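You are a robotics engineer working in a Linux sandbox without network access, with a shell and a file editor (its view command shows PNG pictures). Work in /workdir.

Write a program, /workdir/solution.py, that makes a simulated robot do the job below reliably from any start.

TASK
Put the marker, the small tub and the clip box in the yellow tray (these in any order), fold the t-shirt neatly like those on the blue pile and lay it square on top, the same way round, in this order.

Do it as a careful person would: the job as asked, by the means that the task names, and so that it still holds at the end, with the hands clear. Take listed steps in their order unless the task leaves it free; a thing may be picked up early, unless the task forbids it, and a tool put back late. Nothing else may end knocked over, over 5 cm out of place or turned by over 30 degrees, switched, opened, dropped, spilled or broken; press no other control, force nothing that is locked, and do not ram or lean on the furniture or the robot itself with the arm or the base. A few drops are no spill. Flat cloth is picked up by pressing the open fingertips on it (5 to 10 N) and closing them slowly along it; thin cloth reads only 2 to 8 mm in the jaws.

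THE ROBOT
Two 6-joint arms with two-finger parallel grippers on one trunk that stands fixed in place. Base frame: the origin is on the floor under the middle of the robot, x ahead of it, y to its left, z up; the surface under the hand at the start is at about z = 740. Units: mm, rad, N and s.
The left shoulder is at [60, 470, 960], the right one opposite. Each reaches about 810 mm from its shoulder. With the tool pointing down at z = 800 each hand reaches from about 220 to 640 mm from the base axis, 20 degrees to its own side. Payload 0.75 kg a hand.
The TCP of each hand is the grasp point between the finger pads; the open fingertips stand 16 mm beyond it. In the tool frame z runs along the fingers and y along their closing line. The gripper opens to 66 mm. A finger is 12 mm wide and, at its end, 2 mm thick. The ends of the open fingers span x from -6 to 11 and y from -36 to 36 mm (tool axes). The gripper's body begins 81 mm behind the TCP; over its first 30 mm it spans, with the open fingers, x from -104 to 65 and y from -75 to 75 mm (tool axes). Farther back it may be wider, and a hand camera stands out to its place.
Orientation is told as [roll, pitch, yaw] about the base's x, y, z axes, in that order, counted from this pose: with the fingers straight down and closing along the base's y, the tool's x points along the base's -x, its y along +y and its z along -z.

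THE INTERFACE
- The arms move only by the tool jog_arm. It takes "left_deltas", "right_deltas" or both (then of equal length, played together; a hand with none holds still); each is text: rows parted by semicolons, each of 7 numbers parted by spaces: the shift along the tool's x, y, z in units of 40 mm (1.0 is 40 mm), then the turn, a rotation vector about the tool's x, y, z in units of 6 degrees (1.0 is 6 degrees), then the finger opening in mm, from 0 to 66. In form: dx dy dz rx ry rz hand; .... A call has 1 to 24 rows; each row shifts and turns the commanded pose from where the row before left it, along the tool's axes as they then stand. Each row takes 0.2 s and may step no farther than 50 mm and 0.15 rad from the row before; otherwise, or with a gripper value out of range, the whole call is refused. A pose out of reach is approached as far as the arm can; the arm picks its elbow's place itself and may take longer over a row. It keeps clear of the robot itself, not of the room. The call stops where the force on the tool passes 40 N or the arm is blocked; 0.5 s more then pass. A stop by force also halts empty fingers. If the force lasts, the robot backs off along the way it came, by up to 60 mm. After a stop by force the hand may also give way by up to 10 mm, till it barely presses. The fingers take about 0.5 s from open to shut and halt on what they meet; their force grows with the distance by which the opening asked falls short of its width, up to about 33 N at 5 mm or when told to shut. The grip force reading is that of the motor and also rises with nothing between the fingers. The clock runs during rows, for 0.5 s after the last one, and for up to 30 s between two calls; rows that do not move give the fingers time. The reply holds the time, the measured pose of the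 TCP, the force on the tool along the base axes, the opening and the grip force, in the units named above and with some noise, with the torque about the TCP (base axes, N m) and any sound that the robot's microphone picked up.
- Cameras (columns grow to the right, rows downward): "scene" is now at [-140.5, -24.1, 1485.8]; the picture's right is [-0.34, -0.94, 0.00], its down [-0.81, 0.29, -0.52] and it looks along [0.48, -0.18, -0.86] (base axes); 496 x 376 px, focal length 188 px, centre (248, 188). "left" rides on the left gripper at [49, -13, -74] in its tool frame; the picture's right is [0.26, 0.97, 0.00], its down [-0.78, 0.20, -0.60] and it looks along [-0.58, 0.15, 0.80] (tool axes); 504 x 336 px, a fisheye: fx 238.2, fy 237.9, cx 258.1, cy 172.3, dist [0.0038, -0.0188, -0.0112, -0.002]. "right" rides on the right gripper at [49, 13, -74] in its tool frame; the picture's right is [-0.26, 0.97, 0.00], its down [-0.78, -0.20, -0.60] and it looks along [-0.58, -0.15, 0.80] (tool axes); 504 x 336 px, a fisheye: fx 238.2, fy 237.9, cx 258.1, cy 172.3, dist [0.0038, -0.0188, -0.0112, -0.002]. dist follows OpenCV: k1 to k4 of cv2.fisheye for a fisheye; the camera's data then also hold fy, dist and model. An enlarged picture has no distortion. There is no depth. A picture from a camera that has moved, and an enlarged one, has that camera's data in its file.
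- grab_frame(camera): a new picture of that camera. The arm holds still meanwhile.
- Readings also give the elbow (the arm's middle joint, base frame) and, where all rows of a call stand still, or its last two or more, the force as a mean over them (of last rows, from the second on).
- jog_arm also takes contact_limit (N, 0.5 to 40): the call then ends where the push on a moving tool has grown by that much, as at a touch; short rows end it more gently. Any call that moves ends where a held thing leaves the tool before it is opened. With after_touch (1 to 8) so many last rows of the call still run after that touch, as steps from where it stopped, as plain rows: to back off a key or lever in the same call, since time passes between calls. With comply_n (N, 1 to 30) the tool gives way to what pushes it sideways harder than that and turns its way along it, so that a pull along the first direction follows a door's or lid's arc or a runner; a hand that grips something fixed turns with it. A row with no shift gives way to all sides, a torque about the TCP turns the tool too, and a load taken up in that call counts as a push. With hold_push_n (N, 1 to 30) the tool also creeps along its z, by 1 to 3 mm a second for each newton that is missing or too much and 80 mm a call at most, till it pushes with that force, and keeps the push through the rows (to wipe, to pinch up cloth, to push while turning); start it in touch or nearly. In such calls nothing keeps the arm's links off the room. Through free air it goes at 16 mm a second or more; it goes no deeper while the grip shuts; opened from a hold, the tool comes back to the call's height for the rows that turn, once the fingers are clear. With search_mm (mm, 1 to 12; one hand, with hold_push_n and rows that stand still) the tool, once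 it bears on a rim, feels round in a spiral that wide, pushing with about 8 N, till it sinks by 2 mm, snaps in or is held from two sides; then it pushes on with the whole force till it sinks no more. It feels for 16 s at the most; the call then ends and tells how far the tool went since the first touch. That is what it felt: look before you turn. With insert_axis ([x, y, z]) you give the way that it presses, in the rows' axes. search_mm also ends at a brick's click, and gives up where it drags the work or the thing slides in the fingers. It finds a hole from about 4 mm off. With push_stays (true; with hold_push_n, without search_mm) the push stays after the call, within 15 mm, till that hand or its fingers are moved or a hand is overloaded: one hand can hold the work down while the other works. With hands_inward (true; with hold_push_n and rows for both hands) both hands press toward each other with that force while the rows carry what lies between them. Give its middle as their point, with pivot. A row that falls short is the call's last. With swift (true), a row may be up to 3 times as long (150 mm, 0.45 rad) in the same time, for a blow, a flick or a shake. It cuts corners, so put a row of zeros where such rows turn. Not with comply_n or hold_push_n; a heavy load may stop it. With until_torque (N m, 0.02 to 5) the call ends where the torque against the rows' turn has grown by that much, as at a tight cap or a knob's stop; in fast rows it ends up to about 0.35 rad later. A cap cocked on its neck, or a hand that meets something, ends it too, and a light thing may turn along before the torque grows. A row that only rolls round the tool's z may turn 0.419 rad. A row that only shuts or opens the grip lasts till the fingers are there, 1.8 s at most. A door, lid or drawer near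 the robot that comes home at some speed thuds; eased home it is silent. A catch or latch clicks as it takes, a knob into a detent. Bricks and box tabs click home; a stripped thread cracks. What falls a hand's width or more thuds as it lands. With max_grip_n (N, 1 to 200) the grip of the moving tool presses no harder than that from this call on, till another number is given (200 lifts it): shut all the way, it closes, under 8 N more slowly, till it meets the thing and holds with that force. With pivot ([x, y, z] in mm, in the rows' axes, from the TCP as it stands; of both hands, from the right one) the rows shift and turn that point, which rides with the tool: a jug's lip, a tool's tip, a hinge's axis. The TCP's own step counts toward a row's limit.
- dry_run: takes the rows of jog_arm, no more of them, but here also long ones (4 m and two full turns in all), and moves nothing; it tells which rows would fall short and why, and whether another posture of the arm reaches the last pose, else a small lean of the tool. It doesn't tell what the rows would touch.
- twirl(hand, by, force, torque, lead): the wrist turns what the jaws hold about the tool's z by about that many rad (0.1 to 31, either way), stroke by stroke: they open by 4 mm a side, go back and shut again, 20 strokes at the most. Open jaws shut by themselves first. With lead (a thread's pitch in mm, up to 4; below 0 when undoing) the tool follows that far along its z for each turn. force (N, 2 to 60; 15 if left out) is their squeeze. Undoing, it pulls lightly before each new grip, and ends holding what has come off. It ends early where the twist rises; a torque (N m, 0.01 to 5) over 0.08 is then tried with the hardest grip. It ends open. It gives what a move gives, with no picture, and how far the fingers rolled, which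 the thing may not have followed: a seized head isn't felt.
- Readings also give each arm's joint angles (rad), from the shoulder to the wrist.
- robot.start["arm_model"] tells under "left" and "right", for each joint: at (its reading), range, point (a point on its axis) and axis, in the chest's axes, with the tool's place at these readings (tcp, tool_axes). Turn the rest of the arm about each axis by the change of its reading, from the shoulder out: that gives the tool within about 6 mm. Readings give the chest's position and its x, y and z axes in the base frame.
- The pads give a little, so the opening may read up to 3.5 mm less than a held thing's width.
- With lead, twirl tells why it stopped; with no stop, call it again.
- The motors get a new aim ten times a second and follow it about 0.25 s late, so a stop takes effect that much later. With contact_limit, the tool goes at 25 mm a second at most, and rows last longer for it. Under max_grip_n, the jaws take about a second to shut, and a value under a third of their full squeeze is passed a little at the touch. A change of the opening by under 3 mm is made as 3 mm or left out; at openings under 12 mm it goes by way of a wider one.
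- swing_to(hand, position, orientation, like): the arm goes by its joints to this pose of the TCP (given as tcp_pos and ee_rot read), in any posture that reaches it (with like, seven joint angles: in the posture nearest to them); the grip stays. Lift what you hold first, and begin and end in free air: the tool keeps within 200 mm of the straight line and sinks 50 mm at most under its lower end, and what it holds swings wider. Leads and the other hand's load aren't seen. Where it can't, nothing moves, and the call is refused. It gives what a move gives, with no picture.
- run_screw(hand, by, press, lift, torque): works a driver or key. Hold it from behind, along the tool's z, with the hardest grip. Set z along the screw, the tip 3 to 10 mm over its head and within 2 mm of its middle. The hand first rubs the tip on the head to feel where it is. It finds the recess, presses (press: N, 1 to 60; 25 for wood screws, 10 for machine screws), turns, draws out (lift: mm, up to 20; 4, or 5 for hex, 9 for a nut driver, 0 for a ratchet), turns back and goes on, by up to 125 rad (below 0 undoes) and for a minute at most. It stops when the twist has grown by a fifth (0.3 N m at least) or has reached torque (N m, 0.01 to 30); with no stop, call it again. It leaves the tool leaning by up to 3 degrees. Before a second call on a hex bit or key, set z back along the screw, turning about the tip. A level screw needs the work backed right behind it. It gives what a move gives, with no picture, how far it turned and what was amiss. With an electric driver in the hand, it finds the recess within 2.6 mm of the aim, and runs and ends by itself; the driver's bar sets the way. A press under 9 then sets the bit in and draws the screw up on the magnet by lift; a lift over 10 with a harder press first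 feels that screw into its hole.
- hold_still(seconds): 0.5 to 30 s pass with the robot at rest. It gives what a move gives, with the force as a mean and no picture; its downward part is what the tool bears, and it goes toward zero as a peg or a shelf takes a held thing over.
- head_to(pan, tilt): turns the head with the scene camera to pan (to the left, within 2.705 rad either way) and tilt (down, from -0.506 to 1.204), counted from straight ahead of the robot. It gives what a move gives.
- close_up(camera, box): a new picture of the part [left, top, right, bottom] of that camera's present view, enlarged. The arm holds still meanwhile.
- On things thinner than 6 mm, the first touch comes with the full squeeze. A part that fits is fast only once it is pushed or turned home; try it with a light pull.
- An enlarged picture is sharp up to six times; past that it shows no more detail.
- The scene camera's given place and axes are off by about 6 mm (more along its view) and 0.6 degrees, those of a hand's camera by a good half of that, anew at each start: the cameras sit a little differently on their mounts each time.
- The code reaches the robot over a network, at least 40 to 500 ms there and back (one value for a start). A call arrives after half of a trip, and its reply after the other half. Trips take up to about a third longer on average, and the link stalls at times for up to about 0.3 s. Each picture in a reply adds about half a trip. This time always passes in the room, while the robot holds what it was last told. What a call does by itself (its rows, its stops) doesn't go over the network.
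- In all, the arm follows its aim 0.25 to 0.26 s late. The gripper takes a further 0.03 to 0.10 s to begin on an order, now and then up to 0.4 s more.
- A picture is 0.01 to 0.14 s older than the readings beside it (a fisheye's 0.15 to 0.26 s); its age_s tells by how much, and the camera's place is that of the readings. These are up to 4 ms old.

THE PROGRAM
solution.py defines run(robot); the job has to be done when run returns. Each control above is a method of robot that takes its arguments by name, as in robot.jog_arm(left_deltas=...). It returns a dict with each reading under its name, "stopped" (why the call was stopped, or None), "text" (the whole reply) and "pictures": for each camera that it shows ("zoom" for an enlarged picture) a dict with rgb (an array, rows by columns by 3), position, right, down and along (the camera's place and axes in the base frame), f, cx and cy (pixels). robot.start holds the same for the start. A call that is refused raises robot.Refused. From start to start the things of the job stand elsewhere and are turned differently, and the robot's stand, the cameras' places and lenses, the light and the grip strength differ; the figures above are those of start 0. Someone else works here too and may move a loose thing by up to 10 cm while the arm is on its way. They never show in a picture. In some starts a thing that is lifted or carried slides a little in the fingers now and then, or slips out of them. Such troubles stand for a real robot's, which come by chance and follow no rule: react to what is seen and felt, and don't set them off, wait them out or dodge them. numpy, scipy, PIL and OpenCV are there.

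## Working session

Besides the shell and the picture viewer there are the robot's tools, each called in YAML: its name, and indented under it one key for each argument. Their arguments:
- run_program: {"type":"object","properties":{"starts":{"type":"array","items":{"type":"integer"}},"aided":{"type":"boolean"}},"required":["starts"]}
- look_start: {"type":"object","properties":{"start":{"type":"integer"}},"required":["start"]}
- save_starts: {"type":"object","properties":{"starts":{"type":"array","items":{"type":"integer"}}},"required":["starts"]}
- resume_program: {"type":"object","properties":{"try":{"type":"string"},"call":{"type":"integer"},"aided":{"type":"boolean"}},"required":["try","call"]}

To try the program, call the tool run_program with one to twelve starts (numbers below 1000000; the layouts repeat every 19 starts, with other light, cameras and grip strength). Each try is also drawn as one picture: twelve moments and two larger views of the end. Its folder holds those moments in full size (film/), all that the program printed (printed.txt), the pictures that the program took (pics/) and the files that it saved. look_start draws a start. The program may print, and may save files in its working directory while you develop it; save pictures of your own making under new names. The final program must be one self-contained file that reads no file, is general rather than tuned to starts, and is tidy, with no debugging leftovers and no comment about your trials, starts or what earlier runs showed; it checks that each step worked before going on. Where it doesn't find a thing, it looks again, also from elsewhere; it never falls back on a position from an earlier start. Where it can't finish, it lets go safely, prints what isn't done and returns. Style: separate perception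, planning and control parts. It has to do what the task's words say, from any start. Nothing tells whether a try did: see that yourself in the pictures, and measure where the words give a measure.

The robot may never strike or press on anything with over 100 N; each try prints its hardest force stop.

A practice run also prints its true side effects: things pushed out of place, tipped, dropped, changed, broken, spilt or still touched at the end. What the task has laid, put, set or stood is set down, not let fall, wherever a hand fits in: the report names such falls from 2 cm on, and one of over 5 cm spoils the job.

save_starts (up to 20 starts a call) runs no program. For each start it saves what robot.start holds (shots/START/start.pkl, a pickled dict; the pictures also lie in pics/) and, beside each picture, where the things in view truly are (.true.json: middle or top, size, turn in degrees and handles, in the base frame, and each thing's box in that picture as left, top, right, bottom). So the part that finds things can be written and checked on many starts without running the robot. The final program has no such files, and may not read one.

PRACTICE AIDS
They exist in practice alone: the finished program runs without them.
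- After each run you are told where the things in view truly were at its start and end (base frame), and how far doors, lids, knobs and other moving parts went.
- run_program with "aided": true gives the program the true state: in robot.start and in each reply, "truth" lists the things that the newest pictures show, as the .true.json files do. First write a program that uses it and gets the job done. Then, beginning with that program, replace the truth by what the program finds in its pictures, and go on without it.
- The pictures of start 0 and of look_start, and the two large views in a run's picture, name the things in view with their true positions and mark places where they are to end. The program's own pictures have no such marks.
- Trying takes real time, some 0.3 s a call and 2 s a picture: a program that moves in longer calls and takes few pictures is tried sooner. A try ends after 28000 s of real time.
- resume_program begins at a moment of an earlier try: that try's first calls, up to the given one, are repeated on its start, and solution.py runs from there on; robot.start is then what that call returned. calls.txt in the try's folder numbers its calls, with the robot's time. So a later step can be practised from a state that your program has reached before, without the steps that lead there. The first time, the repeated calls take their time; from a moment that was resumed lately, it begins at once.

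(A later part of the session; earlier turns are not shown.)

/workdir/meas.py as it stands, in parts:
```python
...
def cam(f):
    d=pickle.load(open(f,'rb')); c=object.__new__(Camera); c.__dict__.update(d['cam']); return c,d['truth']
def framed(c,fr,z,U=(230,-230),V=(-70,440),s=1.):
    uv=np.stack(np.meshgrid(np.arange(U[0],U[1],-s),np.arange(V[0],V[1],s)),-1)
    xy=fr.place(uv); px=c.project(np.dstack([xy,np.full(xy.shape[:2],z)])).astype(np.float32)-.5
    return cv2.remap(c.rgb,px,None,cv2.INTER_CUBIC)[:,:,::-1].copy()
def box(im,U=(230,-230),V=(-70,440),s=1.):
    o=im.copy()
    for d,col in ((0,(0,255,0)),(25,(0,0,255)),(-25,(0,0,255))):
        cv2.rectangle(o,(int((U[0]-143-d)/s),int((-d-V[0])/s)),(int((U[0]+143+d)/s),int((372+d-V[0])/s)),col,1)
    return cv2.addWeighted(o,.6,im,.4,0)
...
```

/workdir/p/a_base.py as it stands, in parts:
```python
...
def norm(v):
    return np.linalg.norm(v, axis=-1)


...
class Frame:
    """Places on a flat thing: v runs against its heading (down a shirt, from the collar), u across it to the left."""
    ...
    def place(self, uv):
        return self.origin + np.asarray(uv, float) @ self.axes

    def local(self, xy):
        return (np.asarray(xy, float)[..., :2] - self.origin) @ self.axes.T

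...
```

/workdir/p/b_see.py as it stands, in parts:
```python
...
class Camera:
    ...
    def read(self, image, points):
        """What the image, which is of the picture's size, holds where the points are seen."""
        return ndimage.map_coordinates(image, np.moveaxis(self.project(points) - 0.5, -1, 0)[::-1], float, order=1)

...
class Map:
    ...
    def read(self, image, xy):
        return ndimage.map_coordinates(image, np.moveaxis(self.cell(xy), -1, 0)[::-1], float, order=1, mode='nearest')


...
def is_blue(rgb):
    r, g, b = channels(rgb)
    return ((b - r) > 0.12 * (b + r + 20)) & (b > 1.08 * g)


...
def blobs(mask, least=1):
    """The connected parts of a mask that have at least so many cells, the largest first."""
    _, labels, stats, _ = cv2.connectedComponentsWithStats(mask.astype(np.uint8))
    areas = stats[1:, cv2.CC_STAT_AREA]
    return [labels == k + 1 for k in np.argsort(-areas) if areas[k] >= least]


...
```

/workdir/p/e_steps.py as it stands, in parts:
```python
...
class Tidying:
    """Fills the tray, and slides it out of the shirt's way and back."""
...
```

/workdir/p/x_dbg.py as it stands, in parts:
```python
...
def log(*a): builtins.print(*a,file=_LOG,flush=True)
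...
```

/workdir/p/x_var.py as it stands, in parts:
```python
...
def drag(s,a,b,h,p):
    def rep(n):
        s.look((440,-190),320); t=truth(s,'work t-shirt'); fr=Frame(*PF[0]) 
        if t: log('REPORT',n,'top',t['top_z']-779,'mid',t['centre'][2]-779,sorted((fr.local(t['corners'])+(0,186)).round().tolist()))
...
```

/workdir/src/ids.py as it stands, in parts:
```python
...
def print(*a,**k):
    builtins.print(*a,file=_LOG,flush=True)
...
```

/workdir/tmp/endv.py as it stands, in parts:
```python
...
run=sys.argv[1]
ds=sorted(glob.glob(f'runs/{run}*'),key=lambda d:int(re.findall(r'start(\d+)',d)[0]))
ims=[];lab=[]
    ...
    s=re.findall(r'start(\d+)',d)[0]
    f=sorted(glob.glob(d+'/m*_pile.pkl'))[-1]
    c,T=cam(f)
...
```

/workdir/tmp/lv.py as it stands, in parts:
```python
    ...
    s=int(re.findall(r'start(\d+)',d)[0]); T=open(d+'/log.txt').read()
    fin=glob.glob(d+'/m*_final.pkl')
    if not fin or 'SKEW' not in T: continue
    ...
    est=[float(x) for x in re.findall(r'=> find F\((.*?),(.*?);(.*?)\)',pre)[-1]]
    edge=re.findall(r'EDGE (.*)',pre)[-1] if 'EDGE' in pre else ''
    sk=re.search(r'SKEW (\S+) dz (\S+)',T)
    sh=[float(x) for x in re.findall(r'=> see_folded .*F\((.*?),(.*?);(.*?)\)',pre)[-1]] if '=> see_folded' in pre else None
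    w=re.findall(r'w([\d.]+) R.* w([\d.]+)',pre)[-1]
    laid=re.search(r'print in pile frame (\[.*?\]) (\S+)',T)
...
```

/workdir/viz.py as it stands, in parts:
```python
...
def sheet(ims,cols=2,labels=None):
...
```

View /workdir/tmp/b.png

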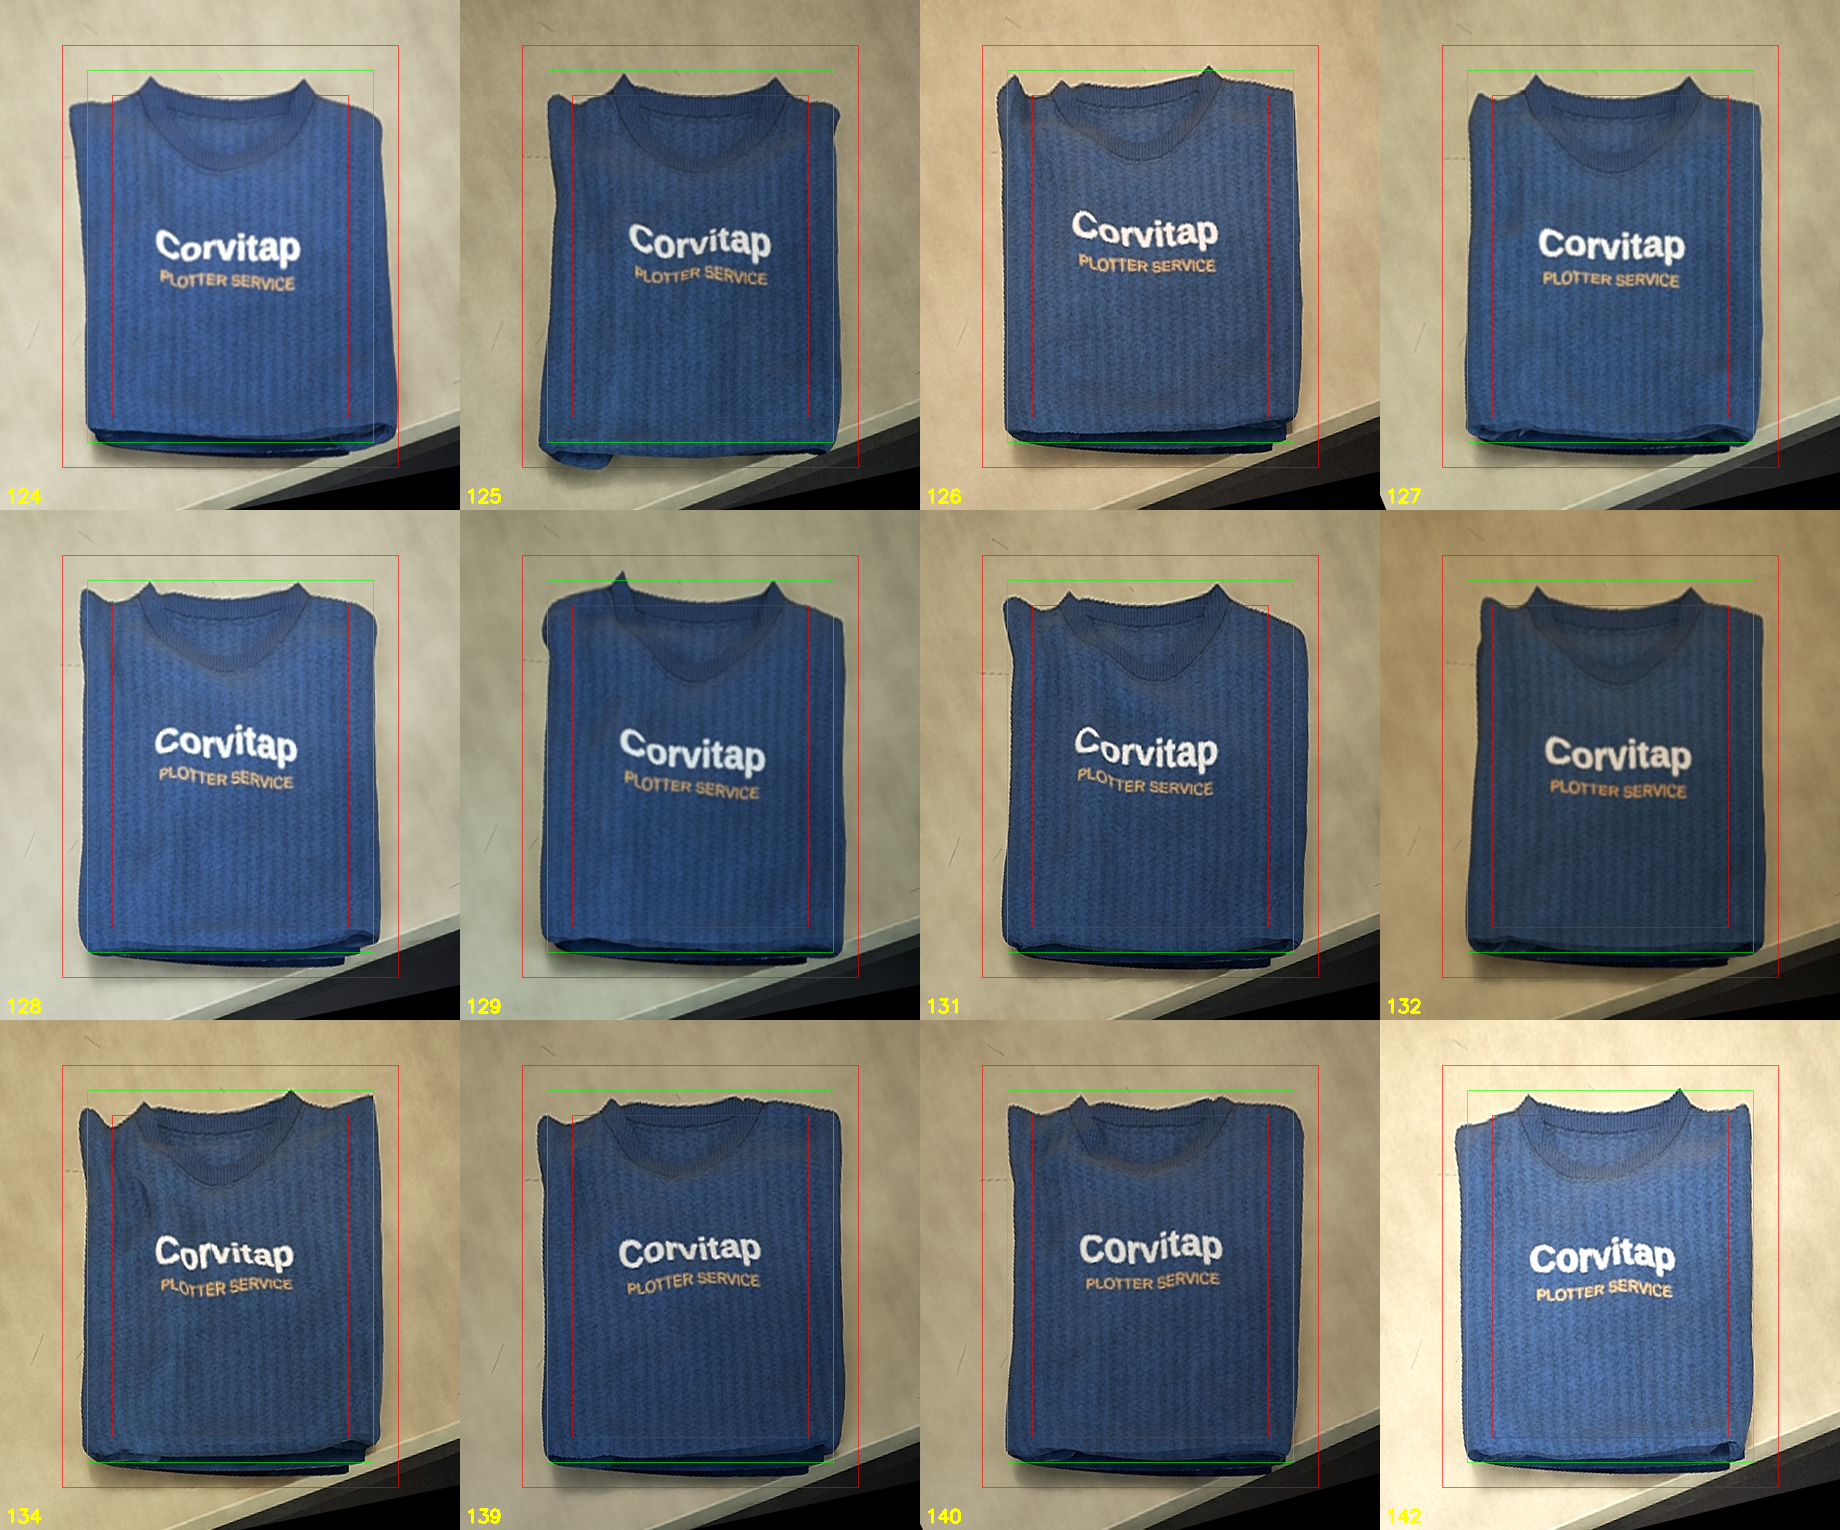

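```bash
cd /workdir && grep -n -A60 "Tidying.put_in" runs/042_start131/log.txt | sed -n '/hover (marker/,/Pile.find/p' | head -30 | cut -c1-200; echo ...; sed -n '/=> put_back/,$p' runs/042_start131/log.txt | cut -c1-200; grep -n "=> find F" runs/042_start131/log.txt | head -12;  sed -n '/=> put_back/,$p' runs/042_start140/log.txt | cut -c1-200
```

```text
61-## Tidying.hover (marker, F(601,190;-6.9), dict_items([(Kind(name='tray', hues=(34, 60), size=(220, 150), corner=10, heights=(2, 30))) call 73 t 82.7 real 106
62-  #74 t=85.3 r=108 n=5 {'swift': True} L[600. 193. 902.] e[-1.  3.  2.] a[0. 1. 0.] F[-11.   6.  -2.] w42.2 
63-  #75 t=86.4 r=108 n=2 {} L[601. 193. 834.] e[-0.  3.  4.] a[0. 1. 0.] F[ 2. -1.  2.] w42.2 
64-  #76 t=87.5 r=109 n=2 {} L[601. 192. 832.] e[-1.  2.  2.] a[0. 1. 0.] F[ 3. -2.  2.] w42.2 
65-=> hover Grasp(xy=array([601.7, 190.5]), yaw=np.float64(-96.88255758659136), shift=np.float64(0.0),
66-  #78 t=89.1 r=111 n=2 {} L[601. 191. 781.] e[-1.  1.  3.] a[ 0.  1. -0.] F[ 3. -2.  2.] w42.2 
67-  #79 t=90.0 r=112 n=1 {} L[602. 191. 778.] e[ 0.  1. -0.] a[0. 0. 0.] F[ 3. -2.  3.] w42.2 
68-  #80 t=91.2 r=113 n=2 {} L[600. 192. 744.] e[-2.  1. -0.] a[0. 0. 0.] F[ 1. -0.  0.] w42.2 
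69-  #81 t=93.4 r=116 n=1 {'max_grip_n': 15} L[599. 191. 742.] e[-2.  0. -2.] a[0. 0. 0.] F[-9.  5.  3.] w17.8 
70-  #82 t=94.8 r=118 n=3 {} L[592. 194. 787.] e[-10.   4. -34.] a[ 1.  3. -0.] F[-1.  1. -3.] w17.5 
71-## Tidying.find (tray) call 82 t 94.8 real 118
72-=> find F(360,190;-3.6)
73-  #84 t=97.7 r=121 n=6 {} L[398. 191. 798.] e[0. 0. 0.] a[0. 0. 0.] F[-1.  0. -1.] w0.0 stopped in row 6 (left hand): the held thing left the tool; the commanded pose is now the measured one
74-  #85 t=99.0 r=122 n=2 {} L[398. 191. 798.] e[ 0. -0.  0.] a[-0.  0. -0.] F[-0.  0.  0.] w13.9 
75-  #86 t=100.3 r=123 n=3 {} L[395. 196. 868.] e[ -4.   3. -12.] a[ 1.  2. -1.] F[-1.  0. -3.] w13.9 
76-  #87 t=101.8 r=125 n=4 {'swift': True} L[345. 475. 977.] e[ 5. -5. -3.] a[-1.  0. -1.] F[5. 0. 1.] w13.9 
77-=> put_in None
78:## Tidying.put_in  call 88 t 101.8 real 126
79-## Tidying.hover (marker, F(459,197;2.0), dict_items([(Kind(name='tray', hues=(34, 60), size=(220, 150), corner=10, heights=(2, 30))) call 88 t 101.8 real 126
80-  #89 t=104.0 r=128 n=4 {'swift': True} L[457. 157. 904.] e[-4.  5.  4.] a[-1. -0.  1.] F[-5.  5. -1.] w42.0 
81-  #90 t=105.0 r=129 n=2 {} L[463. 151. 840.] e[ 2. -1. 10.] a[-1. -1.  0.] F[ 1. -1.  2.] w42.0 
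82-  #91 t=106.1 r=130 n=2 {} L[462. 151. 839.] e[ 2. -1.  9.] a[-1. -1.  0.] F[ 1. -0.  2.] w42.0 
83-=> hover Grasp(xy=array([458. , 154.4]), yaw=np.float64(-57.999534822810574), shift=np.float64(45.0
84-  #93 t=107.6 r=132 n=2 {} L[461. 153. 789.] e[ 3. -2. 11.] a[-0. -0.  0.] F[ 2. -2.  2.] w42.0 
85-  #94 t=108.5 r=133 n=1 {} L[458. 155. 778.] e[-0.  1.  0.] a[-0. -0. -0.] F[ 1. -0.  3.] w42.0 
86-  #95 t=109.6 r=134 n=2 {} L[462. 152. 754.] e[ 4. -2. 10.] a[-1. -1.  0.] F[ 1.  2. 12.] w41.3 
87-  #96 t=110.5 r=135 n=1 {} L[463. 152. 752.] e[ 5. -2.  8.] a[-1. -1.  0.] F[ 3.  1. 18.] w41.0 
88-  #97 t=112.5 r=138 n=1 {'max_grip_n': 15} L[460. 157. 739.] e[ 2.  2. -5.] a[ 0. -0. -0.] F[1. 4. 7.] w22.6 
89-  #98 t=114.3 r=140 n=3 {} L[444. 164. 785.] e[-14.  10. -34.] a[ 2.  3. -0.] F[ 0. -1. -3.] w19.2 
90-## Tidying.find (tray) call 98 t 114.3 real 140
...
=> put_back None
## Tidying.slide (F(327,192;0.5)) call 299 t 398.5 real 2584
## Tidying.find (tray) call 299 t 398.5 real 2584
=> find F(775,477;89.5)
## Tidying.find (tray, [775.5 477.4], 250) call 300 t 398.5 real 2585
=> find F(776,478;89.7)
  #302 t=402.0 r=2589 n=5 {'swift': True} L[667. 482. 866.] e[-1. -3. -4.] a[-0.  2. -1.] F[-10.  -0.  -0.] w35.8 
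  #303 t=403.3 r=2590 n=2 {} L[666. 483. 794.] e[-2. -2. -1.] a[ 0.  1. -0.] F[-4.  0. -0.] w35.8 
  #304 t=404.4 r=2591 n=2 {} L[665. 483. 793.] e[-2. -2. -2.] a[ 0.  1. -0.] F[-5. -0.  0.] w35.8 
WALL 4.0
  #306 t=405.6 r=2593 n=1 {} L[663. 483. 786.] e[-3. -2. -4.] a[ 0.  1. -0.] F[ 5. -1.  1.] w35.8 
  #307 t=406.5 r=2594 n=1 {} L[663. 484. 783.] e[-3. -1. -7.] a[-0.  1. -0.] F[-1.  1.  0.] w35.8 
  #308 t=407.4 r=2596 n=1 {} L[663. 484. 783.] e[-3. -0. -7.] a[-0.  1.  0.] F[-3. -0. -1.] w35.8 
  #309 t=408.5 r=2597 n=2 {} L[663. 485. 745.] e[-3.  1. -7.] a[-0.  1. -0.] F[10. -0. -1.] w35.8 
  #310 t=410.0 r=2598 n=1 {'max_grip_n': 200} L[663. 486. 744.] e[-3.  1. -8.] a[0. 0. 0.] F[10.  0. -1.] w3.6 
  #311 t=413.9 r=2606 n=16 {} L[332. 307. 754.] e[ 1.  7. -0.] a[ 1. -0.  1.] F[ 5. -3. -5.] w2.6 
  #312 t=414.9 r=2608 n=1 {} L[329. 302. 754.] e[-3.  2. -0.] a[ 0.  0. -0.] F[ 4. -2. -5.] w2.6 
  #313 t=416.1 r=2609 n=2 {} L[329. 301. 755.] e[-2.  1.  1.] a[ 0.  0. -0.] F[ 3. -1. -3.] w16.8 
  #314 t=417.6 r=2610 n=4 {} L[332. 298. 877.] e[-0. -1. -3.] a[ 0.  0. -1.] F[-1.  1. -2.] w16.8 
  #315 t=419.1 r=2611 n=4 {'swift': True} L[337. 477. 966.] e[ -3.  -3. -14.] a[-0.  2. -0.] F[ 1.  0. -4.] w16.8 R[ 330. -482.  979.] e[-10.  -2.  -1.] a[ 0.  1. -0.] F[-3.  0. -2.] w66.0 
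## Tidying.find (tray) call 315 t 419.1 real 2611
=> find F(322,194;0.4)
## Tidying.find (tray, [322.  193.9], 250) call 316 t 419.1 real 2612
=> find F(322,194;0.3)
=> slide None
## Tidying.fill () call 317 t 419.1 real 2612
=> fill None
END 2614
30:=> find F(360,191;-3.7)
51:=> find F(360,190;-3.7)
72:=> find F(360,190;-3.6)
91:=> find F(327,192;1.1)
106:=> find F(491,-706;6.2)
109:=> find F(327,192;0.5)
112:=> find F(327,193;0.6)
114:=> find F(326,192;0.8)
129:=> find F(775,478;89.3)
131:=> find F(776,478;89.5)
188:=> find F(491,-705;6.3)
201:=> find F(440,-201;-21.7)
=> put_back None
## Tidying.slide (F(353,218;-0.5)) call 279 t 361.4 real 2474
## Tidying.find (tray) call 279 t 361.4 real 2474
=> find F(774,472;89.4)
## Tidying.find (tray, [773.5 472.3], 250) call 280 t 361.4 real 2475
=> find F(774,472;-89.9)
  #282 t=364.6 r=2479 n=5 {'swift': True} L[661. 481. 867.] e[-5.  3. -3.] a[ 0.  1. -0.] F[-12.   0.  -1.] w35.8 
  #283 t=365.7 r=2480 n=2 {} L[662. 480. 796.] e[-3.  2.  1.] a[ 0.  1. -0.] F[-4.  0.  2.] w35.8 
  #284 t=366.7 r=2481 n=2 {} L[663. 480. 795.] e[-3.  2.  0.] a[ 0.  1. -0.] F[-1.  1.  1.] w35.8 
WALL 0.0
  #286 t=368.0 r=2484 n=1 {} L[666. 480. 790.] e[-2.  1.  0.] a[ 0.  1. -0.] F[4. 0. 1.] w35.8 
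  #287 t=369.3 r=2485 n=2 {} L[667. 479. 755.] e[-1.  1.  3.] a[ 0.  1. -0.] F[4. 0. 1.] w35.8 
  #288 t=370.4 r=2487 n=1 {'max_grip_n': 200} L[666. 479. 752.] e[-1.  1.  0.] a[0. 1. 0.] F[ 5. -0.  5.] w3.2 
  #289 t=374.0 r=2494 n=15 {} L[365. 326. 752.] e[ 4.  1. -2.] a[1. 0. 1.] F[ 6. -2.  6.] w2.6 
  #290 t=376.1 r=2498 n=2 {} L[364. 326. 753.] e[ 4.  0. -1.] a[0. 0. 1.] F[ 0. -1.  1.] w16.3 
  #291 t=377.5 r=2500 n=4 {} L[354. 330. 866.] e[ -7.   4. -14.] a[1. 2. 0.] F[-1.  0. -3.] w16.3 
  #292 t=379.0 r=2502 n=4 {'swift': True} L[336. 477. 967.] e[ -4.  -3. -13.] a[ 0.  2. -0.] F[-0.  0. -3.] w16.3 R[ 331. -480.  979.] e[-9.  0. -1.] a[ 0.  1. -1.] F[-3.  1. -2.] w65.6 
## Tidying.find (tray) call 292 t 379.0 real 2502
=> find F(363,215;1.9)
## Tidying.find (tray, [362.6 215.4], 250) call 293 t 379.0 real 2502
=> find F(363,216;1.4)
=> slide None
## Tidying.fill () call 294 t 379.0 real 2503
=> fill None
END 2504
```

```bash
cd /workdir && cat > tmp/trm.py <<'EOF'
import glob,re,numpy as np
n=0
for d in sorted(glob.glob('runs/0*')):
    try: T=open(d+'/log.txt').read()
    except: continue
    if 'Tidying.fill' not in T: continue
    T=T.split('Tidying.slide')[0]
    P=np.array([[float(v) for v in m] for m in re.findall(r'Tidying.find \(tray.*\n=> find F\((.*?),(.*?);(.*?)\)',T)])
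    if not len(P): continue
    n+=1
    slips=T.count('left the tool'); np_=T.count('## Tidying.put_in')
    mv=np.linalg.norm(P[:,:2]-P[0,:2],axis=1).max()
    if mv>6 or slips or np_>3: print(d,'moved',round(mv),'slips',slips,'put_ins',np_,P[:,:2].round().tolist() if mv>6 else '')
print(n)
EOF
python3 tmp/trm.py
```

```text
runs/020_start0 moved 1 slips 0 put_ins 5 
runs/020_start10 moved 9 slips 0 put_ins 3 [[343.0, 156.0], [343.0, 156.0], [343.0, 156.0], [352.0, 157.0]]
runs/020_start12 moved 6 slips 0 put_ins 3 [[338.0, 145.0], [338.0, 146.0], [338.0, 145.0], [332.0, 146.0]]
runs/020_start16 moved 12 slips 0 put_ins 5 [[362.0, 208.0], [362.0, 208.0], [362.0, 208.0], [374.0, 209.0]]
runs/020_start2 moved 1 slips 0 put_ins 4 
runs/020_start4 moved 3 slips 0 put_ins 6 
runs/020_start7 moved 0 slips 0 put_ins 4 
runs/020_start9 moved 1 slips 0 put_ins 5 
runs/021_start10 moved 9 slips 0 put_ins 3 [[343.0, 156.0], [343.0, 156.0], [343.0, 156.0], [352.0, 156.0]]
runs/021_start12 moved 8 slips 0 put_ins 3 [[338.0, 146.0], [338.0, 146.0], [338.0, 145.0], [330.0, 147.0]]
runs/021_start16 moved 12 slips 0 put_ins 4 [[362.0, 208.0], [362.0, 208.0], [362.0, 208.0], [374.0, 208.0]]
runs/021_start2 moved 9 slips 0 put_ins 3 [[355.0, 163.0], [355.0, 163.0], [356.0, 162.0], [364.0, 162.0]]
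runs/023_start10 moved 4 slips 0 put_ins 4 
runs/023_start11 moved 1 slips 0 put_ins 4 
runs/023_start12 moved 7 slips 0 put_ins 3 [[339.0, 146.0], [339.0, 146.0], [339.0, 146.0], [332.0, 147.0]]
runs/023_start16 moved 12 slips 0 put_ins 3 [[362.0, 208.0], [362.0, 208.0], [362.0, 208.0], [374.0, 209.0]]
runs/023_start2 moved 4 slips 0 put_ins 5 
runs/023_start3 moved 0 slips 0 put_ins 4 
runs/023_start7 moved 0 slips 0 put_ins 4 
runs/024_start21 moved 1 slips 0 put_ins 4 
runs/024_start22 moved 0 slips 0 put_ins 4 
runs/024_start24 moved 5 slips 0 put_ins 4 
runs/025_start32 moved 1 slips 0 put_ins 4 
runs/025_start34 moved 11 slips 0 put_ins 4 [[364.0, 238.0], [364.0, 238.0], [364.0, 238.0], [375.0, 241.0]]
runs/025_start35 moved 0 slips 0 put_ins 7 
runs/025_start37 moved 1 slips 0 put_ins 4 
runs/025_start40 moved 1 slips 0 put_ins 7 
runs/025_start41 moved 5 slips 0 put_ins 4 
runs/026_start43 moved 9 slips 0 put_ins 4 [[373.0, 149.0], [373.0, 149.0], [373.0, 149.0], [381.0, 154.0]]
runs/026_start44 moved 6 slips 0 put_ins 3 [[364.0, 191.0], [364.0, 191.0], [363.0, 190.0], [370.0, 190.0]]
runs/026_start48 moved 13 slips 0 put_ins 3 [[344.0, 156.0], [344.0, 156.0], [346.0, 160.0], [355.0, 163.0]]
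runs/026_start52 moved 14 slips 0 put_ins 3 [[375.0, 239.0], [375.0, 239.0], [381.0, 238.0], [389.0, 237.0]]
runs/026_start53 moved 11 slips 0 put_ins 3 [[364.0, 238.0], [364.0, 238.0], [364.0, 238.0], [375.0, 240.0]]
runs/026_start54 moved 8 slips 0 put_ins 3 [[361.0, 208.0], [361.0, 208.0], [361.0, 208.0], [369.0, 208.0]]
runs/027_start55 moved 4 slips 1 put_ins 4 
runs/027_start57 moved 6 slips 0 put_ins 3 [[344.0, 166.0], [341.0, 170.0], [340.0, 171.0], [347.0, 171.0]]
runs/027_start58 moved 1 slips 0 put_ins 4 
runs/027_start59 moved 7 slips 0 put_ins 3 [[357.0, 162.0], [357.0, 162.0], [357.0, 162.0], [364.0, 162.0]]
runs/027_start65 moved 6 slips 0 put_ins 3 [[353.0, 144.0], [352.0, 144.0], [347.0, 145.0], [352.0, 146.0]]
runs/031_start67 moved 11 slips 0 put_ins 3 [[344.0, 157.0], [344.0, 157.0], [342.0, 164.0], [351.0, 165.0]]
runs/031_start71 moved 7 slips 0 put_ins 3 [[373.0, 240.0], [373.0, 240.0], [376.0, 239.0], [380.0, 239.0]]
runs/031_start72 moved 11 slips 0 put_ins 3 [[364.0, 238.0], [365.0, 237.0], [365.0, 238.0], [375.0, 239.0]]
runs/031_start73 moved 9 slips 0 put_ins 3 [[362.0, 207.0], [362.0, 206.0], [362.0, 207.0], [371.0, 206.0]]
runs/031_start77 moved 8 slips 0 put_ins 4 [[355.0, 155.0], [355.0, 155.0], [347.0, 155.0], [347.0, 155.0]]
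runs/033_start79 moved 6 slips 0 put_ins 3 [[348.0, 235.0], [348.0, 235.0], [348.0, 236.0], [354.0, 234.0]]
runs/033_start84 moved 3 slips 0 put_ins 4 
runs/033_start86 moved 4 slips 0 put_ins 4 
runs/033_start90 moved 10 slips 0 put_ins 3 [[374.0, 238.0], [374.0, 238.0], [377.0, 238.0], [384.0, 238.0]]
runs/037_start100 moved 5 slips 0 put_ins 4 
runs/037_start91 moved 7 slips 0 put_ins 3 [[362.0, 238.0], [361.0, 238.0], [362.0, 238.0], [369.0, 238.0]]
runs/037_start92 moved 8 slips 0 put_ins 3 [[361.0, 208.0], [361.0, 208.0], [361.0, 208.0], [369.0, 206.0]]
runs/037_start95 moved 8 slips 0 put_ins 3 [[349.0, 170.0], [349.0, 169.0], [347.0, 176.0], [356.0, 174.0]]
runs/038_start105 moved 7 slips 0 put_ins 3 [[344.0, 158.0], [344.0, 158.0], [344.0, 158.0], [351.0, 157.0]]
runs/038_start107 moved 6 slips 0 put_ins 3 [[338.0, 146.0], [338.0, 146.0], [338.0, 146.0], [332.0, 147.0]]
runs/038_start108 moved 3 slips 0 put_ins 4 
runs/038_start110 moved 8 slips 0 put_ins 3 [[363.0, 239.0], [364.0, 239.0], [363.0, 239.0], [371.0, 241.0]]
runs/038_start111 moved 17 slips 0 put_ins 4 [[362.0, 206.0], [362.0, 206.0], [370.0, 204.0], [379.0, 207.0]]
runs/038_start116 moved 14 slips 0 put_ins 4 [[356.0, 164.0], [343.0, 168.0], [344.0, 168.0], [347.0, 168.0]]
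runs/039_start114 moved 8 slips 0 put_ins 3 [[347.0, 168.0], [347.0, 168.0], [348.0, 168.0], [355.0, 169.0]]
runs/039_start118 moved 6 slips 0 put_ins 3 [[364.0, 209.0], [364.0, 209.0], [364.0, 209.0], [370.0, 208.0]]
runs/039_start119 moved 3 slips 0 put_ins 4 
runs/039_start121 moved 10 slips 0 put_ins 3 [[343.0, 222.0], [343.0, 221.0], [343.0, 222.0], [353.0, 220.0]]
runs/039_start122 moved 8 slips 0 put_ins 3 [[351.0, 145.0], [352.0, 145.0], [351.0, 145.0], [359.0, 144.0]]
runs/039_start130 moved 9 slips 0 put_ins 3 [[361.0, 208.0], [361.0, 208.0], [361.0, 208.0], [370.0, 211.0]]
runs/042_start124 moved 9 slips 0 put_ins 3 [[344.0, 156.0], [344.0, 156.0], [344.0, 160.0], [352.0, 161.0]]
runs/042_start128 moved 6 slips 0 put_ins 3 [[376.0, 239.0], [376.0, 239.0], [376.0, 239.0], [382.0, 238.0]]
runs/042_start129 moved 8 slips 0 put_ins 4 [[364.0, 236.0], [364.0, 237.0], [364.0, 236.0], [372.0, 238.0]]
runs/042_start131 moved 33 slips 1 put_ins 4 [[360.0, 191.0], [360.0, 190.0], [360.0, 190.0], [327.0, 192.0], [327.0, 192.0]]
runs/042_start140 moved 9 slips 0 put_ins 3 [[344.0, 221.0], [344.0, 221.0], [344.0, 220.0], [353.0, 218.0]]
155
```

```bash
cd /workdir && cat > tmp/rect.py <<'EOF'
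import sys; sys.path.insert(0,'.')
from meas import *
np.set_printoptions(precision=0,suppress=True,linewidth=220)
R=[];ims=[];lab=[]
lo=float(sys.argv[1])
for run in sys.argv[2:]:
  for d in sorted(glob.glob(f'runs/{run}*')):
    s=int(re.findall(r'start(\d+)',d)[0]); T=open(d+'/log.txt').read()
    fin=glob.glob(d+'/m*_final.pkl')
    if not fin or 'SKEW' not in T or 'EDGE' not in T: continue
    c,TT=cam(fin[-1]); P=[t for t in TT if t['name'].startswith('folded')]; t=[t for t in TT if t['name']=='work t-shirt'][0]
    P0=[x for x in cam([x for x in sorted(glob.glob(d+'/m*_pile.pkl')) if x<fin[-1]][-1])[1] if x['name'].startswith('folded')]
    if not P or max(x['centre'][2] for x in P)<760: P=P0
    p=max(P,key=lambda t:t['centre'][2]); fr=Frame(p['centre'][:2],p['yaw']+90); fr=Frame(fr.place((0,-186)),fr.angle)
    pre=T[:T.index('SKEW')]
    e=[float(x) for x in re.findall(r'EDGE (.*)',pre)[-1].split()]
    im=framed(c,fr,785); m=blobs(is_blue(im[:,:,::-1]))[0]
    top=m[:,230-135:230+135].argmax(0)-70
    rows=m[70+50:70+340]; left=230-rows.argmax(1); right=230-(460-rows[:,::-1].argmax(1))
    C=fr.local(t['corners']); C=C[np.argsort(C[:,1])]
    w=re.findall(r'w([\d.]+) R.* w([\d.]+)',pre)[-1]
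    R.append((e[0],d[5:],'L-R',e[2]-e[1],'tips',top.min(),'med',np.median(top),'farC',C[:2,1],'nearC',C[2:,1],'len med',round(C[2:,1].mean()-np.median(top)),'len tips',round(C[2:,1].max()-top.min()),'left',np.percentile(left,[0,50,100]),'right',np.percentile(right,[100,50,0]),'skew',re.search(r'SKEW (\S+)',T)[1],w))
    if e[0]>=lo: ims.append((e[0],box(framed(c,fr,792)),f'{d[5:8]}:{s} {e[0]:.0f}'))
for r in sorted(R): print(*r)
ims.sort(key=lambda x:x[0])
cv2.imwrite('tmp/b.png',sheet([i[1] for i in ims],4,[i[2] for i in ims]))
EOF
python3 tmp/rect.py 386.5 037 038 039 042
```

```text
365.0 038_start104 L-R 0.0 tips 4 med 23.0 farC [38. 46.] nearC [360. 375.] len med 344 len tips 371 left [135. 138. 152.] right [-158. -159. -161.] skew 6.9 ('6.1', '6.0')
368.0 038_start111 L-R 8.0 tips -2 med 13.0 farC [24. 30.] nearC [339. 346.] len med 330 len tips 348 left [135. 138. 143.] right [-146. -157. -158.] skew 1.3 ('3.7', '6.1')
369.2 038_start110 L-R 7.0 tips 1 med 19.0 farC [28. 36.] nearC [349. 363.] len med 337 len tips 362 left [135. 142. 149.] right [-150. -157. -163.] skew -2.8 ('6.4', '6.7')
370.0 038_start105 L-R 0.0 tips 3 med 20.0 farC [29. 42.] nearC [361. 367.] len med 344 len tips 364 left [144. 146. 153.] right [-146. -152. -153.] skew -7.6 ('5.4', '6.3')
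370.0 038_start116 L-R 0.0 tips 0 med 17.0 farC [29. 30.] nearC [341. 361.] len med 334 len tips 361 left [133. 140. 148.] right [-141. -153. -154.] skew -0.7 ('2.9', '7.2')
371.8 037_start99 L-R -1.0 tips 0 med 19.0 farC [20. 38.] nearC [366. 371.] len med 349 len tips 371 left [134. 144. 153.] right [-150. -154. -155.] skew -4.1 ('5.9', '6.7')
372.0 037_start101 L-R 8.0 tips -4 med 11.0 farC [26. 27.] nearC [366. 368.] len med 356 len tips 372 left [130. 139. 147.] right [-149. -153. -160.] skew -0.5 ('5.2', '6.6')
372.4 038_start103 L-R 6.0 tips 4 med 27.0 farC [32. 55.] nearC [375. 375.] len med 348 len tips 371 left [133. 139. 151.] right [-139. -158. -159.] skew 9.3 ('6.2', '6.0')
373.7 042_start127 L-R -6.0 tips 0 med 20.0 farC [27. 34.] nearC [363. 372.] len med 348 len tips 372 left [139. 142. 146.] right [-149. -151. -153.] skew -1.3 ('4.9', '7.0')
374.0 038_start106 L-R 0.0 tips -1 med 18.0 farC [28. 34.] nearC [363. 368.] len med 348 len tips 369 left [144. 145. 150.] right [-146. -150. -152.] skew 3.2 ('5.9', '7.0')
374.8 039_start113 L-R -2.0 tips -5 med 14.0 farC [28. 32.] nearC [358. 359.] len med 345 len tips 364 left [135. 140. 145.] right [-148. -153. -155.] skew -7.6 ('4.4', '7.0')
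374.8 039_start121 L-R 5.0 tips -17 med 8.5 farC [28. 34.] nearC [367. 367.] len med 358 len tips 384 left [146. 148. 153.] right [-140. -146. -149.] skew -4.5 ('6.0', '6.0')
375.3 042_start124 L-R -10.0 tips 1 med 21.0 farC [38. 44.] nearC [358. 370.] len med 343 len tips 369 left [145. 146. 160.] right [-152. -159. -169.] skew -7.0 ('5.0', '7.4')
375.7 038_start108 L-R -5.0 tips -5 med 12.0 farC [27. 29.] nearC [358. 360.] len med 347 len tips 365 left [147. 148. 154.] right [-147. -150. -154.] skew -10.0 ('4.8', '7.0')
376.0 037_start94 L-R 0.0 tips -3 med 13.0 farC [19. 29.] nearC [356. 356.] len med 343 len tips 359 left [132. 134. 140.] right [-148. -150. -153.] skew 1.5 ('5.1', '6.2')
376.0 037_start96 L-R -12.0 tips -2 med 15.5 farC [31. 31.] nearC [357. 374.] len med 350 len tips 376 left [141. 142. 148.] right [-147. -149. -150.] skew -0.7 ('4.6', '5.3')
377.7 037_start95 L-R -4.0 tips -2 med 13.0 farC [22. 24.] nearC [353. 355.] len med 341 len tips 357 left [145. 148. 153.] right [-138. -145. -148.] skew 1.8 ('5.3', '6.1')
378.0 042_start132 L-R 0.0 tips 3 med 21.0 farC [28. 32.] nearC [365. 367.] len med 345 len tips 364 left [125. 135. 144.] right [-151. -153. -156.] skew 1.8 ('7.0', '6.3')
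378.3 038_start107 L-R 5.0 tips -1 med 17.0 farC [31. 34.] nearC [360. 366.] len med 346 len tips 367 left [141. 142. 149.] right [-151. -153. -155.] skew -5.2 ('6.2', '6.4')
379.0 037_start91 L-R 8.0 tips 3 med 23.0 farC [38. 44.] nearC [374. 377.] len med 353 len tips 374 left [139. 145. 150.] right [-156. -159. -160.] skew 0.6 ('5.6', '7.2')
379.0 037_start93 L-R -2.0 tips -3 med 13.0 farC [30. 34.] nearC [361. 368.] len med 352 len tips 371 left [144. 145. 151.] right [-152. -154. -156.] skew -9.9 ('3.8', '6.2')
379.0 042_start142 L-R -14.0 tips -7 med 13.0 farC [29. 39.] nearC [368. 369.] len med 356 len tips 376 left [148. 150. 155.] right [-138. -142. -144.] skew -0.8 ('4.3', '7.5')
379.8 038_start109 L-R 3.0 tips -2 med 17.0 farC [32. 33.] nearC [372. 373.] len med 356 len tips 375 left [142. 144. 151.] right [-148. -152. -158.] skew -5.5 ('6.1', '7.6')
380.0 039_start114 L-R 0.0 tips -4 med 10.0 farC [20. 23.] nearC [348. 357.] len med 342 len tips 361 left [145. 147. 149.] right [-141. -150. -151.] skew -7.1 ('4.6', '6.3')
380.0 042_start129 L-R 0.0 tips -14 med 11.0 farC [37. 43.] nearC [359. 369.] len med 353 len tips 383 left [141. 147. 151.] right [-153. -155. -157.] skew -0.5 ('3.5', '5.9')
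380.1 037_start92 L-R 2.0 tips 1 med 22.0 farC [28. 32.] nearC [362. 370.] len med 344 len tips 369 left [143. 144. 152.] right [-150. -151. -154.] skew 2.9 ('6.0', '6.2')
380.1 039_start135 L-R 4.0 tips -2 med 15.0 farC [30. 31.] nearC [360. 363.] len med 347 len tips 365 left [146. 148. 151.] right [-152. -154. -157.] skew -9.1 ('3.6', '7.3')
380.8 042_start131 L-R -4.0 tips -2 med 17.0 farC [28. 33.] nearC [361. 363.] len med 345 len tips 365 left [137. 141. 149.] right [-154. -158. -159.] skew 2.5 ('4.8', '7.0')
382.0 038_start117 L-R 2.0 tips 3 med 20.0 farC [30. 42.] nearC [364. 375.] len med 349 len tips 372 left [140. 144. 150.] right [-145. -152. -154.] skew -12.1 ('6.5', '5.9')
382.0 039_start118 L-R 4.0 tips -6 med 11.0 farC [22. 31.] nearC [360. 364.] len med 351 len tips 370 left [137. 139. 145.] right [-148. -151. -153.] skew 0.3 ('4.4', '6.3')
382.5 037_start100 L-R 7.0 tips -1 med 10.0 farC [20. 30.] nearC [348. 357.] len med 343 len tips 358 left [136. 142. 150.] right [-135. -143. -144.] skew -1.8 ('4.4', '6.3')
382.8 042_start134 L-R 10.0 tips -4 med 13.0 farC [22. 28.] nearC [352. 361.] len med 343 len tips 365 left [141. 146. 149.] right [-149. -152. -154.] skew 0.1 ('4.2', '6.1')
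383.0 039_start120 L-R -8.0 tips -4 med 12.0 farC [26. 29.] nearC [357. 366.] len med 350 len tips 370 left [145. 147. 153.] right [-145. -146. -150.] skew 5.4 ('5.8', '7.0')
383.0 039_start123 L-R 14.0 tips -4 med 9.0 farC [23. 24.] nearC [357. 373.] len med 356 len tips 377 left [139. 142. 152.] right [-146. -147. -149.] skew 15.2 ('5.1', '5.9')
383.0 039_start130 L-R 0.0 tips -3 med 15.0 farC [26. 34.] nearC [374. 375.] len med 359 len tips 378 left [147. 148. 153.] right [-143. -147. -148.] skew -1.9 ('5.0', '7.3')
383.7 038_start112 L-R -5.0 tips 3 med 21.0 farC [26. 40.] nearC [368. 375.] len med 350 len tips 372 left [132. 139. 145.] right [-153. -154. -156.] skew 1.1 ('4.4', '7.2')
384.0 042_start126 L-R 0.0 tips -5 med 10.0 farC [17. 27.] nearC [351. 364.] len med 348 len tips 369 left [145. 146. 150.] right [-145. -150. -152.] skew -1.0 ('4.3', '7.7')
384.2 042_start128 L-R 3.0 tips -3 med 10.5 farC [21. 32.] nearC [363. 373.] len med 357 len tips 376 left [146. 148. 153.] right [-145. -147. -152.] skew 0.8 ('4.8', '7.2')
385.0 039_start122 L-R 0.0 tips -7 med 10.0 farC [23. 29.] nearC [371. 373.] len med 362 len tips 380 left [140. 141. 147.] right [-148. -154. -155.] skew -2.9 ('5.0', '6.3')
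385.2 037_start102 L-R -4.0 tips 2 med 12.0 farC [21. 29.] nearC [362. 377.] len med 358 len tips 375 left [136. 139. 143.] right [-145. -150. -152.] skew 3.2 ('3.6', '6.1')
386.6 039_start136 L-R -12.0 tips -3 med 7.0 farC [ 9. 25.] nearC [358. 359.] len med 352 len tips 362 left [139. 140. 146.] right [-139. -145. -147.] skew -7.9 ('3.8', '7.5')
387.2 039_start119 L-R -6.0 tips 1 med 8.0 farC [17. 22.] nearC [351. 352.] len med 344 len tips 351 left [145. 146. 151.] right [-140. -146. -147.] skew -4.6 ('4.7', '6.1')
389.1 039_start115 L-R 2.0 tips -11 med 9.0 farC [24. 29.] nearC [371. 375.] len med 364 len tips 386 left [131. 136. 144.] right [-143. -148. -152.] skew 17.6 ('5.0', '5.8')
391.6 042_start139 L-R 1.0 tips 0 med 8.0 farC [17. 30.] nearC [357. 371.] len med 356 len tips 371 left [146. 148. 153.] right [-150. -152. -156.] skew -8.2 ('5.6', '5.8')
394.0 042_start140 L-R 0.0 tips 2 med 10.0 farC [16. 20.] nearC [362. 365.] len med 353 len tips 363 left [135. 138. 146.] right [-142. -150. -153.] skew 11.3 ('3.2', '7.4')
396.5 042_start125 L-R 13.0 tips -1 med 19.0 farC [35. 39.] nearC [381. 383.] len med 363 len tips 384 left [134. 140. 151.] right [-144. -148. -152.] skew 5.7 ('5.0', '6.0')
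```

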